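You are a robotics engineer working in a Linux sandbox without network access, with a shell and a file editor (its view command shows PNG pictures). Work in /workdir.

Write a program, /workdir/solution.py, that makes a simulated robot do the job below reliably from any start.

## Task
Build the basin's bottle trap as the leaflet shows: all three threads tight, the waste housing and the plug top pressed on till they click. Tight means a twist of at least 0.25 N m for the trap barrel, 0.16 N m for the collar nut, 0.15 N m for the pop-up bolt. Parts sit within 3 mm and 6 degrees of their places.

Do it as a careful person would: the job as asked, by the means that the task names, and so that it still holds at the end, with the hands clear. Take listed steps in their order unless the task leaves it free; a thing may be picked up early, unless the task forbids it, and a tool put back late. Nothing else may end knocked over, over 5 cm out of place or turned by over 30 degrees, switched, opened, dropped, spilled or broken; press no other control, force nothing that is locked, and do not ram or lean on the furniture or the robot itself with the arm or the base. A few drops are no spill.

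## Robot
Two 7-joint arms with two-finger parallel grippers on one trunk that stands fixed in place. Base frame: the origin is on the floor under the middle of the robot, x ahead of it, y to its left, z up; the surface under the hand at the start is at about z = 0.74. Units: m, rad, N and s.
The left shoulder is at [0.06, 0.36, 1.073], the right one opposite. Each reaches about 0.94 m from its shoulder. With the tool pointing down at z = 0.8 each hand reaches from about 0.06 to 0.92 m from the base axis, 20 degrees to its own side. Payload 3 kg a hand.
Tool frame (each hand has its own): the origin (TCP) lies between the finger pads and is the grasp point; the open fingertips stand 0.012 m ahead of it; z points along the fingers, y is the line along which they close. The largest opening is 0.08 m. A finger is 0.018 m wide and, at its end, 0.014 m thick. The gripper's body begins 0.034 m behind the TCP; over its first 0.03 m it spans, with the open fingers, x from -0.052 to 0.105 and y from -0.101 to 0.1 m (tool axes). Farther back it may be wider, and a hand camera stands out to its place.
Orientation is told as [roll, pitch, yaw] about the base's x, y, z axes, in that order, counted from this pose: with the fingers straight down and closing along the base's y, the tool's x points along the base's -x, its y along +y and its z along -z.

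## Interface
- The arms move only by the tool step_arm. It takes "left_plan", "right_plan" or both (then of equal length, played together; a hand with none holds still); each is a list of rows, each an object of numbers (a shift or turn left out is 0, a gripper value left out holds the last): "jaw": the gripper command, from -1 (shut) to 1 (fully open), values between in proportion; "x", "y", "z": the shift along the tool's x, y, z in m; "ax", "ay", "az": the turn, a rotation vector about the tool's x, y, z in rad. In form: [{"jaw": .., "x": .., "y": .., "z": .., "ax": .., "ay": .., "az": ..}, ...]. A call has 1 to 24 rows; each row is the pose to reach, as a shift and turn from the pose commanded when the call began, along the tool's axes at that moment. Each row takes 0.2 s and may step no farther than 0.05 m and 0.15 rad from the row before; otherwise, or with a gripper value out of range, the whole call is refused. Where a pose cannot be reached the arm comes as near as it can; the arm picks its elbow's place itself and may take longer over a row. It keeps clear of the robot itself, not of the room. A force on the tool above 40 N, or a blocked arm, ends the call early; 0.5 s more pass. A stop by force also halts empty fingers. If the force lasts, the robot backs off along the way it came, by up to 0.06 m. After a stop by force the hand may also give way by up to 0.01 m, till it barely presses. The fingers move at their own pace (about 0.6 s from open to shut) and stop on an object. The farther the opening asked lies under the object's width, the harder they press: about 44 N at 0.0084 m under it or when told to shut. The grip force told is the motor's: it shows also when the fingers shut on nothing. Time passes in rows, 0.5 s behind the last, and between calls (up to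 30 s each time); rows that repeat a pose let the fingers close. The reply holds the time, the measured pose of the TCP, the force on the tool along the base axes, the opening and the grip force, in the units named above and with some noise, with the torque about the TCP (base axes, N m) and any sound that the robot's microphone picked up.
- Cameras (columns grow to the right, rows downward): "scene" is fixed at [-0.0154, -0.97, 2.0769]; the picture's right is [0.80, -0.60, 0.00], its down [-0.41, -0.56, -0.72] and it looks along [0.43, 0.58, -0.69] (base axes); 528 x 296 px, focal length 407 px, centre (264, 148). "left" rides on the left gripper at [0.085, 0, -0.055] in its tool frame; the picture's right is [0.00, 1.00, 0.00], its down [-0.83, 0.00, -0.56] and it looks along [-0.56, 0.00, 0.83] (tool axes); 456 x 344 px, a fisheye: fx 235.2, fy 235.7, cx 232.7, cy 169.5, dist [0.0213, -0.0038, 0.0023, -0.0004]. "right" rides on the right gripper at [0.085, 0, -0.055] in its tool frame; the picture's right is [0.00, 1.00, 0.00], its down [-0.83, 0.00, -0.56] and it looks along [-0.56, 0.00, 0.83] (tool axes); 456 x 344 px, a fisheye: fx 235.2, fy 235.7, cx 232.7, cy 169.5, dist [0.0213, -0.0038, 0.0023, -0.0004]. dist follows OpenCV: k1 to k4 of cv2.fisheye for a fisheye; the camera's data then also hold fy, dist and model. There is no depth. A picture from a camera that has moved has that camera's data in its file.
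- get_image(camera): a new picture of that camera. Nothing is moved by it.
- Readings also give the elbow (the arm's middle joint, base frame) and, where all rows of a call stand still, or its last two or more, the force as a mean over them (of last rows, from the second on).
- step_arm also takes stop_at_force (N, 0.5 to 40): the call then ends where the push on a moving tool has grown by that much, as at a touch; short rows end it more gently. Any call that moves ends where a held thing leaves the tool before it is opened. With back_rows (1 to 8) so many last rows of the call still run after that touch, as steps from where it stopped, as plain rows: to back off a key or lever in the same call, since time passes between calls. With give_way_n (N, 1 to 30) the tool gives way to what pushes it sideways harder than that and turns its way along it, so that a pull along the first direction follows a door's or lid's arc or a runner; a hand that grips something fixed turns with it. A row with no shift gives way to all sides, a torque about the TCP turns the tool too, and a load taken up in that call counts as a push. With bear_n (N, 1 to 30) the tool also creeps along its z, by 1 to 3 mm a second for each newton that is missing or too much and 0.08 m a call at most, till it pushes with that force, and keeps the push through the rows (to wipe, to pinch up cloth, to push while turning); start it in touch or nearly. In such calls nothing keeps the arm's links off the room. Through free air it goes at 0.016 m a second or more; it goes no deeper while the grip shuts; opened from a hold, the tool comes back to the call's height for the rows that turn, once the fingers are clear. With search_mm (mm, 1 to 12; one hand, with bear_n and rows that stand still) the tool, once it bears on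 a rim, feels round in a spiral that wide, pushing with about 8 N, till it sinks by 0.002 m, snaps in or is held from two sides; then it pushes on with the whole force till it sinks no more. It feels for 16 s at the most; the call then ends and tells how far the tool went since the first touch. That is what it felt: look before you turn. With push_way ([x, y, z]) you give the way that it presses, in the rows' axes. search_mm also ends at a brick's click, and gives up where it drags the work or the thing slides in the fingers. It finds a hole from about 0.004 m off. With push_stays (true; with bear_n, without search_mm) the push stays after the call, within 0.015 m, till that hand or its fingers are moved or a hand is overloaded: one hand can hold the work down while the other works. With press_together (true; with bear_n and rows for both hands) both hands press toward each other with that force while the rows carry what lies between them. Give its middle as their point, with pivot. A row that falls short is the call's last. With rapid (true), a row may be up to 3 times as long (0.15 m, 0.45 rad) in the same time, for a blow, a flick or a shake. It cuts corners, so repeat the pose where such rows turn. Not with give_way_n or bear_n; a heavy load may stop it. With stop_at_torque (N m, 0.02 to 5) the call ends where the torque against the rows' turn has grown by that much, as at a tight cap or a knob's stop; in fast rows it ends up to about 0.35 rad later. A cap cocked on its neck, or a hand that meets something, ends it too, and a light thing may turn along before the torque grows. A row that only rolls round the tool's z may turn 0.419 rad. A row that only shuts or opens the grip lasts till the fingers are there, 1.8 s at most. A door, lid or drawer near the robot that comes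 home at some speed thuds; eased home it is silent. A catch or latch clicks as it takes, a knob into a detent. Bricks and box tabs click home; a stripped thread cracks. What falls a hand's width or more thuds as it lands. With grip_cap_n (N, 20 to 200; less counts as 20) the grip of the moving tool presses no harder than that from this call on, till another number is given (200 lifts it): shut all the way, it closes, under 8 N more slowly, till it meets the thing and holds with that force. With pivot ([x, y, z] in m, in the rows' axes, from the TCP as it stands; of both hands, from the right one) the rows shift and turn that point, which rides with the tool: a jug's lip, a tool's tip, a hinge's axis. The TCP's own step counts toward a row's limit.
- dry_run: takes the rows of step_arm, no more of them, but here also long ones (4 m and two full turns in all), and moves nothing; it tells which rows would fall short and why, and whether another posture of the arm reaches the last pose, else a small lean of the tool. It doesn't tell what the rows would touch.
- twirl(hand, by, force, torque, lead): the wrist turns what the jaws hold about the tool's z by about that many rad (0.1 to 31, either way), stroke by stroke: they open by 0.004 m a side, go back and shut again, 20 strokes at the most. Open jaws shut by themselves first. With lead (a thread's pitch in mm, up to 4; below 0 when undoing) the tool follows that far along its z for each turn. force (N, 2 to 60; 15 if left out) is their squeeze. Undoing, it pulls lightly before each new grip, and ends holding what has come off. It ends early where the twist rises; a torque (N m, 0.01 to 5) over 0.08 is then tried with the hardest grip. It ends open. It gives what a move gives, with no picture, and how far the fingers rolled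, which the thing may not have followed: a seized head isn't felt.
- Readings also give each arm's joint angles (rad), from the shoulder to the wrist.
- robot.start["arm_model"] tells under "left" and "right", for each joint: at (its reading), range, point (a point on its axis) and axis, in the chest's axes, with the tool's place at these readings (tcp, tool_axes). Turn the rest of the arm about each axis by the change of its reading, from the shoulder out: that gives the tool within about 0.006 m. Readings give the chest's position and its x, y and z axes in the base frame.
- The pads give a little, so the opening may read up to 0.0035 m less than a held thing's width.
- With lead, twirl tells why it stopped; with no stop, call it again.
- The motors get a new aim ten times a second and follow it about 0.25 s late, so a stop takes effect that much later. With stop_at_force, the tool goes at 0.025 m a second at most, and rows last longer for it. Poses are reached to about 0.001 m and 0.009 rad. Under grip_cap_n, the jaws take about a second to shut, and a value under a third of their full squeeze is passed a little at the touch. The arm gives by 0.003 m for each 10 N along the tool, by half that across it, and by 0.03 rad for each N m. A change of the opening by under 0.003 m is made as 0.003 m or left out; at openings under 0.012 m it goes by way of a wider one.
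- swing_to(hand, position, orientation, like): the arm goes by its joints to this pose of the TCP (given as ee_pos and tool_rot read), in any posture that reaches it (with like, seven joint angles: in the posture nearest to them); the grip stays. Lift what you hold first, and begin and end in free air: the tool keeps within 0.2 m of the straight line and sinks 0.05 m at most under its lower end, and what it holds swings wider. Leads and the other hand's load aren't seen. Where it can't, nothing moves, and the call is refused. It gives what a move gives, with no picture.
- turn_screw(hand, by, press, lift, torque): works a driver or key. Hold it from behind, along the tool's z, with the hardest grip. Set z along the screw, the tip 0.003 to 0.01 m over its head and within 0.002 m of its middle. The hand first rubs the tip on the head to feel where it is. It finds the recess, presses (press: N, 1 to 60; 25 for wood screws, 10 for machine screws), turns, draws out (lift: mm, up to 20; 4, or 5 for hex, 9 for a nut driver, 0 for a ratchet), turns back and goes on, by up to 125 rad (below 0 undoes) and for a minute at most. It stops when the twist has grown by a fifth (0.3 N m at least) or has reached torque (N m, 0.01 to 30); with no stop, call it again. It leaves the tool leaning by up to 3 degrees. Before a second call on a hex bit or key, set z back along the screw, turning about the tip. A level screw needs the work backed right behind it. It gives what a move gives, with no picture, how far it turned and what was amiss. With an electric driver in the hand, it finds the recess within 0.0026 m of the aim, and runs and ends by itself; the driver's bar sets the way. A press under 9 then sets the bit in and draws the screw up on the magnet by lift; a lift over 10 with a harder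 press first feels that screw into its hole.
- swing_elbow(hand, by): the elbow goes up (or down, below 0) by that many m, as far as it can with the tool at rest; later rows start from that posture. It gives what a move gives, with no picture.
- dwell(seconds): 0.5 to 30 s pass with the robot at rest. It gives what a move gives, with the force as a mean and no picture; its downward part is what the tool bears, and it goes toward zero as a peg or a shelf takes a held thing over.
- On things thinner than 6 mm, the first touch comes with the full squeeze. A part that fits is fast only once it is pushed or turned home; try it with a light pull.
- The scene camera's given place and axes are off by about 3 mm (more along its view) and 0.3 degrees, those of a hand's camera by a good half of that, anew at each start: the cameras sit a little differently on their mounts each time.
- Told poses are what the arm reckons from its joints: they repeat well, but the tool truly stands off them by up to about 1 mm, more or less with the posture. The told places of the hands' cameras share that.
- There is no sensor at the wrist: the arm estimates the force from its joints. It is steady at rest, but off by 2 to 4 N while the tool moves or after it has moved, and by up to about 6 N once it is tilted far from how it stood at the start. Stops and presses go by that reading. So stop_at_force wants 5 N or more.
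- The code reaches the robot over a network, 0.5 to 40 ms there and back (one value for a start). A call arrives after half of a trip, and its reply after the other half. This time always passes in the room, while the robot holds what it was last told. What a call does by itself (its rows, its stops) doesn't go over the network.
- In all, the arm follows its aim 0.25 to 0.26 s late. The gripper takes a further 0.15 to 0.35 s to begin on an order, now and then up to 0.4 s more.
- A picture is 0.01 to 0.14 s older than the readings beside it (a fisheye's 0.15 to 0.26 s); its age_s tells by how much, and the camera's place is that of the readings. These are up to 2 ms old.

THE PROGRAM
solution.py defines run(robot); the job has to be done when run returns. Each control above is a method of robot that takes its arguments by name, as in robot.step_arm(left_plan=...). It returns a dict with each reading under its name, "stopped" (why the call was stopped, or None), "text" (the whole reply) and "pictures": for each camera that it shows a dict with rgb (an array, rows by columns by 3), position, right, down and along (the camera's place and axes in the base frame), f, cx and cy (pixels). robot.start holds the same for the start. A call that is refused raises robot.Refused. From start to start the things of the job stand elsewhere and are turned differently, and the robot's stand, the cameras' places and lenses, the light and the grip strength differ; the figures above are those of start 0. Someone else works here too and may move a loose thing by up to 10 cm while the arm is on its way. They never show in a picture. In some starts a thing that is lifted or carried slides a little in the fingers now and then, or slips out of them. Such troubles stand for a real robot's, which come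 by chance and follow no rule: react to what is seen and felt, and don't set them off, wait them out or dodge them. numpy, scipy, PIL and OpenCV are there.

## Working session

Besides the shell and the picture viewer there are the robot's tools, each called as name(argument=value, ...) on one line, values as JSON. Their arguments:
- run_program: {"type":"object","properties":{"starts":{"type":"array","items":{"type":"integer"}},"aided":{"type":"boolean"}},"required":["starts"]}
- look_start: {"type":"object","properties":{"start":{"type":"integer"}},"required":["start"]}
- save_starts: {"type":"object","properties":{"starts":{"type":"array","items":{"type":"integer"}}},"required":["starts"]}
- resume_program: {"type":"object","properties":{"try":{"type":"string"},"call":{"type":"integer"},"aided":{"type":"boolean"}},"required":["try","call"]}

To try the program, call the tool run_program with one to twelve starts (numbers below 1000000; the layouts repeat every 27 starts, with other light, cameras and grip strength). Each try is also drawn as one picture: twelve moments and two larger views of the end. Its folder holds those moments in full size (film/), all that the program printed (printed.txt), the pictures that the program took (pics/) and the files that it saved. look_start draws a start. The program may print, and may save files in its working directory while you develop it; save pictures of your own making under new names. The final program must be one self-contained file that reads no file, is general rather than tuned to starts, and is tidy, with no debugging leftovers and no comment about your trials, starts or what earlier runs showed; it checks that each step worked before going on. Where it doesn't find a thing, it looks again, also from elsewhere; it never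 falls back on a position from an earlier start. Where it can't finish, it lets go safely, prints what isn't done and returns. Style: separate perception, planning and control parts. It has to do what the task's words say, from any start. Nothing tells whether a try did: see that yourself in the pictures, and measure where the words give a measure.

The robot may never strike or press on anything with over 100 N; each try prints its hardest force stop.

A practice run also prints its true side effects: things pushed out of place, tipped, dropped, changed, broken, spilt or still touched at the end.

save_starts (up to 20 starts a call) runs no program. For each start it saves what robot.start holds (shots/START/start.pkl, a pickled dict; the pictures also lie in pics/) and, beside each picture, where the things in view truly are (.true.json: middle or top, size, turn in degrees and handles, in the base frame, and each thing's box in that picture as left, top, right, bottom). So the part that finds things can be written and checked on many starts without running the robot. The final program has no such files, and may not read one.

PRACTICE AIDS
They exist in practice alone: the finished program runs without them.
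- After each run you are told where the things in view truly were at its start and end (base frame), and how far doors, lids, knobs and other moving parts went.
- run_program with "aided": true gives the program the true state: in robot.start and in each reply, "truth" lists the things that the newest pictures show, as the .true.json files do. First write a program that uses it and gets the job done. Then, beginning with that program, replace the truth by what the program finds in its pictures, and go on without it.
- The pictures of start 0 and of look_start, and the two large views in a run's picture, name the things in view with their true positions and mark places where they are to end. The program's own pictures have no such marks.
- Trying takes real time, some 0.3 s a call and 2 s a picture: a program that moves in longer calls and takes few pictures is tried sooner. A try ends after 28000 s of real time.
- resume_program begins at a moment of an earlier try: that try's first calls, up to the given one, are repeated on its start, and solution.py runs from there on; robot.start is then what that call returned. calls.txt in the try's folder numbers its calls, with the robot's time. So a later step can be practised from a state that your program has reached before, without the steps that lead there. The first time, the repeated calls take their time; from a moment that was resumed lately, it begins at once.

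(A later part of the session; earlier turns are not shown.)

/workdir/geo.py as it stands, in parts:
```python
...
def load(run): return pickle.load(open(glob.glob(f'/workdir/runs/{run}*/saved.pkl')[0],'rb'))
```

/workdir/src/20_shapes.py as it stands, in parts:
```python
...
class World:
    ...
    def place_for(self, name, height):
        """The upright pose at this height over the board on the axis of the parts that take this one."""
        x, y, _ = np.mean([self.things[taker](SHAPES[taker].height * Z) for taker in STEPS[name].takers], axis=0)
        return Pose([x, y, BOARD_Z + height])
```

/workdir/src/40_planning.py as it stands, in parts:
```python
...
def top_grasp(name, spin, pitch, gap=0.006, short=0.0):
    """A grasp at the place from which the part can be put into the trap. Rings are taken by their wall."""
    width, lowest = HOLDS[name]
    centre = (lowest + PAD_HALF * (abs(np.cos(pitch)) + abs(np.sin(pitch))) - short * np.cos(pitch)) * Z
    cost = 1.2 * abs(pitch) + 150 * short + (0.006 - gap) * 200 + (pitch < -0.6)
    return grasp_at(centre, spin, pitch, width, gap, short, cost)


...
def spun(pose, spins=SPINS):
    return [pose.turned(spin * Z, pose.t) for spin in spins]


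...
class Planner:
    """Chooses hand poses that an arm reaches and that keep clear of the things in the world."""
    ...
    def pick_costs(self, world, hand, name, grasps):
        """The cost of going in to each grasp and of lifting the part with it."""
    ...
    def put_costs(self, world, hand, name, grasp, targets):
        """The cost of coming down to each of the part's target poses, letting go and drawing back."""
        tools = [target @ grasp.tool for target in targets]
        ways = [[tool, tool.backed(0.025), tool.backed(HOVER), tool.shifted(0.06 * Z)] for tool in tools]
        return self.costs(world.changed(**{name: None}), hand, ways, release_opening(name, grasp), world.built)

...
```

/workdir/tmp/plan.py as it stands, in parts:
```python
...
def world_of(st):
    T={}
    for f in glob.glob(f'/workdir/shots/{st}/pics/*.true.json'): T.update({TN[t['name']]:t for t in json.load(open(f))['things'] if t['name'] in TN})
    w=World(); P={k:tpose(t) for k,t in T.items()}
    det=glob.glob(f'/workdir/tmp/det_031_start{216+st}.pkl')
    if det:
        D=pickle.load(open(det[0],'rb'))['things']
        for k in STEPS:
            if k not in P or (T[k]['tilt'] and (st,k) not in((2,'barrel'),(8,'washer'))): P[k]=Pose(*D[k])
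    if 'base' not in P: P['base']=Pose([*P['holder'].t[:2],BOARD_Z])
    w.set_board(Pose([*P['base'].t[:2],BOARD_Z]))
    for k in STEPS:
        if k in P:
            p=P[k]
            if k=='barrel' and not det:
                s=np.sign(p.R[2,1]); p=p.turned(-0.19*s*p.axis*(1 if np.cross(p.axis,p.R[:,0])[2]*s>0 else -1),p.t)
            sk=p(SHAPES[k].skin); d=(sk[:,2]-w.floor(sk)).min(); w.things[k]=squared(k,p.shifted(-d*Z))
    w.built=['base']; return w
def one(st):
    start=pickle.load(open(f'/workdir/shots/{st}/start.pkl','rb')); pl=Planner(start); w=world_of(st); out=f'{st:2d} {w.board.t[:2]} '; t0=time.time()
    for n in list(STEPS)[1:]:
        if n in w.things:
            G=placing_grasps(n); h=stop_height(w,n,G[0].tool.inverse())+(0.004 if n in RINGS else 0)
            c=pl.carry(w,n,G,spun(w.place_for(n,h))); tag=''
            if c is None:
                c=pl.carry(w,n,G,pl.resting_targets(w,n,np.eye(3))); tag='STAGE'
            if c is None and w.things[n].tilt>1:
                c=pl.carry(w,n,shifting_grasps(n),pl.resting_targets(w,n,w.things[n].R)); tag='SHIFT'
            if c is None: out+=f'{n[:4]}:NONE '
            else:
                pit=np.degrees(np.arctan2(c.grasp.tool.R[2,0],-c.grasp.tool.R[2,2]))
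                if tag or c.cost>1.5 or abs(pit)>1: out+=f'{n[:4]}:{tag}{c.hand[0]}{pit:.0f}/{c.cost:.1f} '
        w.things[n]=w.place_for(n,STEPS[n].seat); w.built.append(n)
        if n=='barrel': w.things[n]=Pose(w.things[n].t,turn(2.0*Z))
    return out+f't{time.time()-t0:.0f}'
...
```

```bash
cd /workdir && cat > tmp/p3.py <<'E'
import sys; sys.path.insert(0,'/workdir/tmp')
from plan import *
np.set_printoptions(precision=2,suppress=True,linewidth=200)
st=7; start=pickle.load(open(f'/workdir/shots/{st}/start.pkl','rb')); pl=Planner(start); w=world_of(st)
print(pl.arms['left'].low,pl.arms['left'].high)
for n,h in(('sieve','left'),('flange','right')):
  for p in(0,8,16):
    G=[top_grasp(n,s,np.radians(p)) for s in SPINS[::2]]; print(n,p,pl.pick_costs(w,h,n,G))
    print('   put',pl.put_costs(w,h,n,G[0],spun(w.place_for(n,STEPS[n].rest)))[::2])
E
python tmp/p3.py; for r in 024 025 026; do echo "== $r"; grep -c . runs/${r}_start7/printed.txt; grep -n "def run" -A14 runs/${r}_start7/solution.py | tail -9 | cut -c1-200; grep -v "dip tube" runs/${r}_start7/printed.txt | sed 's/TRUTH //; s/tilt.*//' | cut -c1-150 | tail -7; done
```

```text
[-2.86 -1.73 -2.86  0.1  -2.86 -0.58 -3.65] [2.86 1.73 2.86 3.04 2.86 3.12 2.08]
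sieve 0 [ inf 0.01 0.01 0.01 0.01 0.01 0.01 0.01 0.01 0.01 0.01  inf]
   put [inf inf inf inf inf inf inf inf inf inf inf inf]
sieve 8 [ inf 0.26 0.26 0.26 0.26 0.26 0.26 0.26 0.26 0.26 0.26 2.57]
   put [inf inf inf inf inf inf inf inf inf inf inf inf]
sieve 16 [ inf 0.51 0.5  0.5  0.51 0.51 0.51 0.51 0.51 0.51 0.52 1.11]
   put [0.38 0.   0.   0.58  inf  inf  inf 1.15 0.01 1.28  inf  inf]
flange 0 [1.38 1.35 0.   0.   0.   0.   1.38 1.74  inf 2.03 0.   0.  ]
   put [0.17 0.28  inf  inf 0.17 0.17 0.17 0.17 0.17 0.17 0.17 0.17]
flange 8 [1.63 2.81 0.41 0.32 0.25 0.25 2.22 1.31  inf 1.1  0.25 0.33]
   put [0.01 0.13  inf 2.01 0.36  inf  inf  inf  inf 1.02 0.09 0.01]
flange 16 [ inf  inf  inf 0.91 0.61 0.54 3.22 1.43  inf 0.63 0.81  inf]
   put [0.   0.17  inf 1.08 0.73  inf  inf  inf  inf  inf 0.05 0.  ]
== 024
11
110-    c=np.array([0.705,-0.311,0.7615])+hv(186)*0.008; R=yawR(np.radians(6))
111-    b.go(h,c+Z*0.04,R,jaw=W(0.034)); b.fine(h,c,R,step=0.005,stop_at_force=8); b.jaw(h,0); b.st(h,'grip'); b.truth('pop-up bolt',h)
112-    b.rel(h,[0,0,0.1]); b.truth('pop-up bolt',h); b.go(h,[0.68,-0.2,1.0],yawR(-1.4))
113-    R=Rzx(hv(75),Z); p=B0-hv(75)*0.0025
114-    b.go(h,p+Z*1.0,R); b.fine(h,p+Z*0.985,R,step=0.01); b.st(h,'over'); b.truth('pop-up bolt',h); b.truth('strainer flange')
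115-    b.down(h,0.04,6,0.002); b.truth('pop-up bolt',h)
116-    b.jaw(h,0.04); b.truth('pop-up bolt',h); b.go(h,b.pose(h)[0]-R[:,2]*0.06+Z*0.02); b.truth('pop-up bolt',h)
117-    b.go(h,[0.70,-0.1,1.04],yawR(-1.3)); b.go(h,B0+Z*1.02,yawR(0)); b.truth('pop-up bolt',h)
118-    b.dump()
   pop-up bolt [0.741, 0.02, 0.976] yaw -75.0 
   strainer flange [0.741, 0.02, 0.931] yaw 115.0 
[15] down t=495.5 p=[0.74 0.0177 0.9573] r=[1.164 1.571 -0.667] F=[-0.4 1.9 3.3] T=[-0.27 0.28 -0.14] w=0.0209 g=28.6 stopped in row 17 (right hand): 
   pop-up bolt [0.74, 0.02, 0.948] yaw -75.0 
   pop-up bolt [0.74, 0.02, 0.948] yaw -75.0 
   pop-up bolt [0.74, 0.02, 0.948] yaw -75.0 
   pop-up bolt [0.74, 0.02, 0.948] yaw -75.0 
== 025
64
113-    b.go(g,[0.62,0.3,1.0],yawR(1.4),jaw=W(0.06))
114-    b.go(g,p-R[:,2]*0.08+Z*0.03,R); b.go(g,p-R[:,2]*0.04,R); b.go(g,p,R,step=0.01,stop_at_force=8); b.jaw(g,0); b.st(g,'hold')
115-    b.go(h,B0+Z*1.0,yawR(2.0),jaw=W(0.034)); b.go(h,B0+Z*0.985,yawR(3.8)); b.fine(h,B0+Z*0.9625,yawR(3.8),step=0.01); b.jaw(h,0); b.st(h,'grip')
116-    for j in range(4):
117-        b.S(h,[dict(z=0.006)]*2,'press')
118-        for i in range(3):
119-            b.S(h,[dict(az=0.4*k,z=0.002*0.4*k/6.283) for k in (1,2,3,4)],'turn',stop_at_torque=0.25); b.st(g,'     side')
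120-            if i==2 or j==3 or b.o['stopped']: tr()
121-        z=b.pose(h)[0][2]
[55] turn t=591.5 p=[0.741 0.0197 0.9574] r=[0.002 0.004 -0.995] F=[-1.4 0.7 9.0] T=[0.07 -0.12 -0.19] w=0.0211 g=28.8
[55]      side t=591.5 p=[0.7139 0.072 0.8329] r=[-0.012 1.393 2.028] F=[-0.1 0.0 1.5] T=[0.36 0.15 -0.14] w=0.0315 g=29.1
   pop-up bolt [0.741, 0.02, 0.944] yaw -95.0 
   waste housing [0.741, 0.02, 0.913] yaw 15.0 
   trap barrel [0.732, 0.035, 0.831] yaw 117.0 
   strainer flange [0.741, 0.021, 0.931] yaw 112.0 
[57] unload t=592.4 p=[0.7404 0.0195 0.9575] r=[0.0 0.003 -1.002] F=[-0.7 1.4 0.8] T=[0.08 -0.18 -0.14] w=0.0211 g=29.2
== 026
45
113-        b.S(h,[dict(z=0.006)]*2,'press')
114-        for i in range(3):
115-            b.S(h,[dict(az=0.4*k,z=0.00125*0.4*k/6.283) for k in (1,2,3,4)],'turn',stop_at_torque=0.25); 
116-            tr()
117-            t=[t for t in b.last['truth'] if t['name']=='waste housing'][0]
118-            if b.o['stopped'] or abs(t['yaw']-14)>15: b.st(g,'side'); b.dump(); return
119-        z=b.pose(h)[0][2]
120-        b.S(h,[dict(z=-0.006)]*2,'unload')
121-        b.jaw(h,0.034); b.S(h,[dict(az=-0.4*k) for k in range(1,13)],'back'); b.jaw(h,0)
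   pop-up bolt [0.741, 0.02, 0.942] yaw -109.0 
   waste housing [0.74, 0.02, 0.913] yaw 14.0 
[28] turn t=632.5 p=[0.7403 0.02 0.9546] r=[0.0 0.002 -0.996] F=[-2.2 -0.2 8.8] T=[0.02 -0.14 -0.2] w=0.0213 g=29.1
   pop-up bolt [0.74, 0.02, 0.941] yaw 159.0 
   waste housing [0.74, 0.02, 0.913] yaw 14.0 
[30] unload t=633.4 p=[0.7402 0.0201 0.9546] r=[0.0 0.002 -0.994] F=[-0.8 0.5 0.3] T=[0.08 -0.27 -0.21] w=0.0213 g=28.9
[32] back t=637.4 p=[0.7401 0.0201 0.9547] r=[-0.004 -0.007 -2.475] F=[-2.3 0.3 -0.7] T=[0.14 -0.2 -0.22] w=0.0343 g=0.0
```

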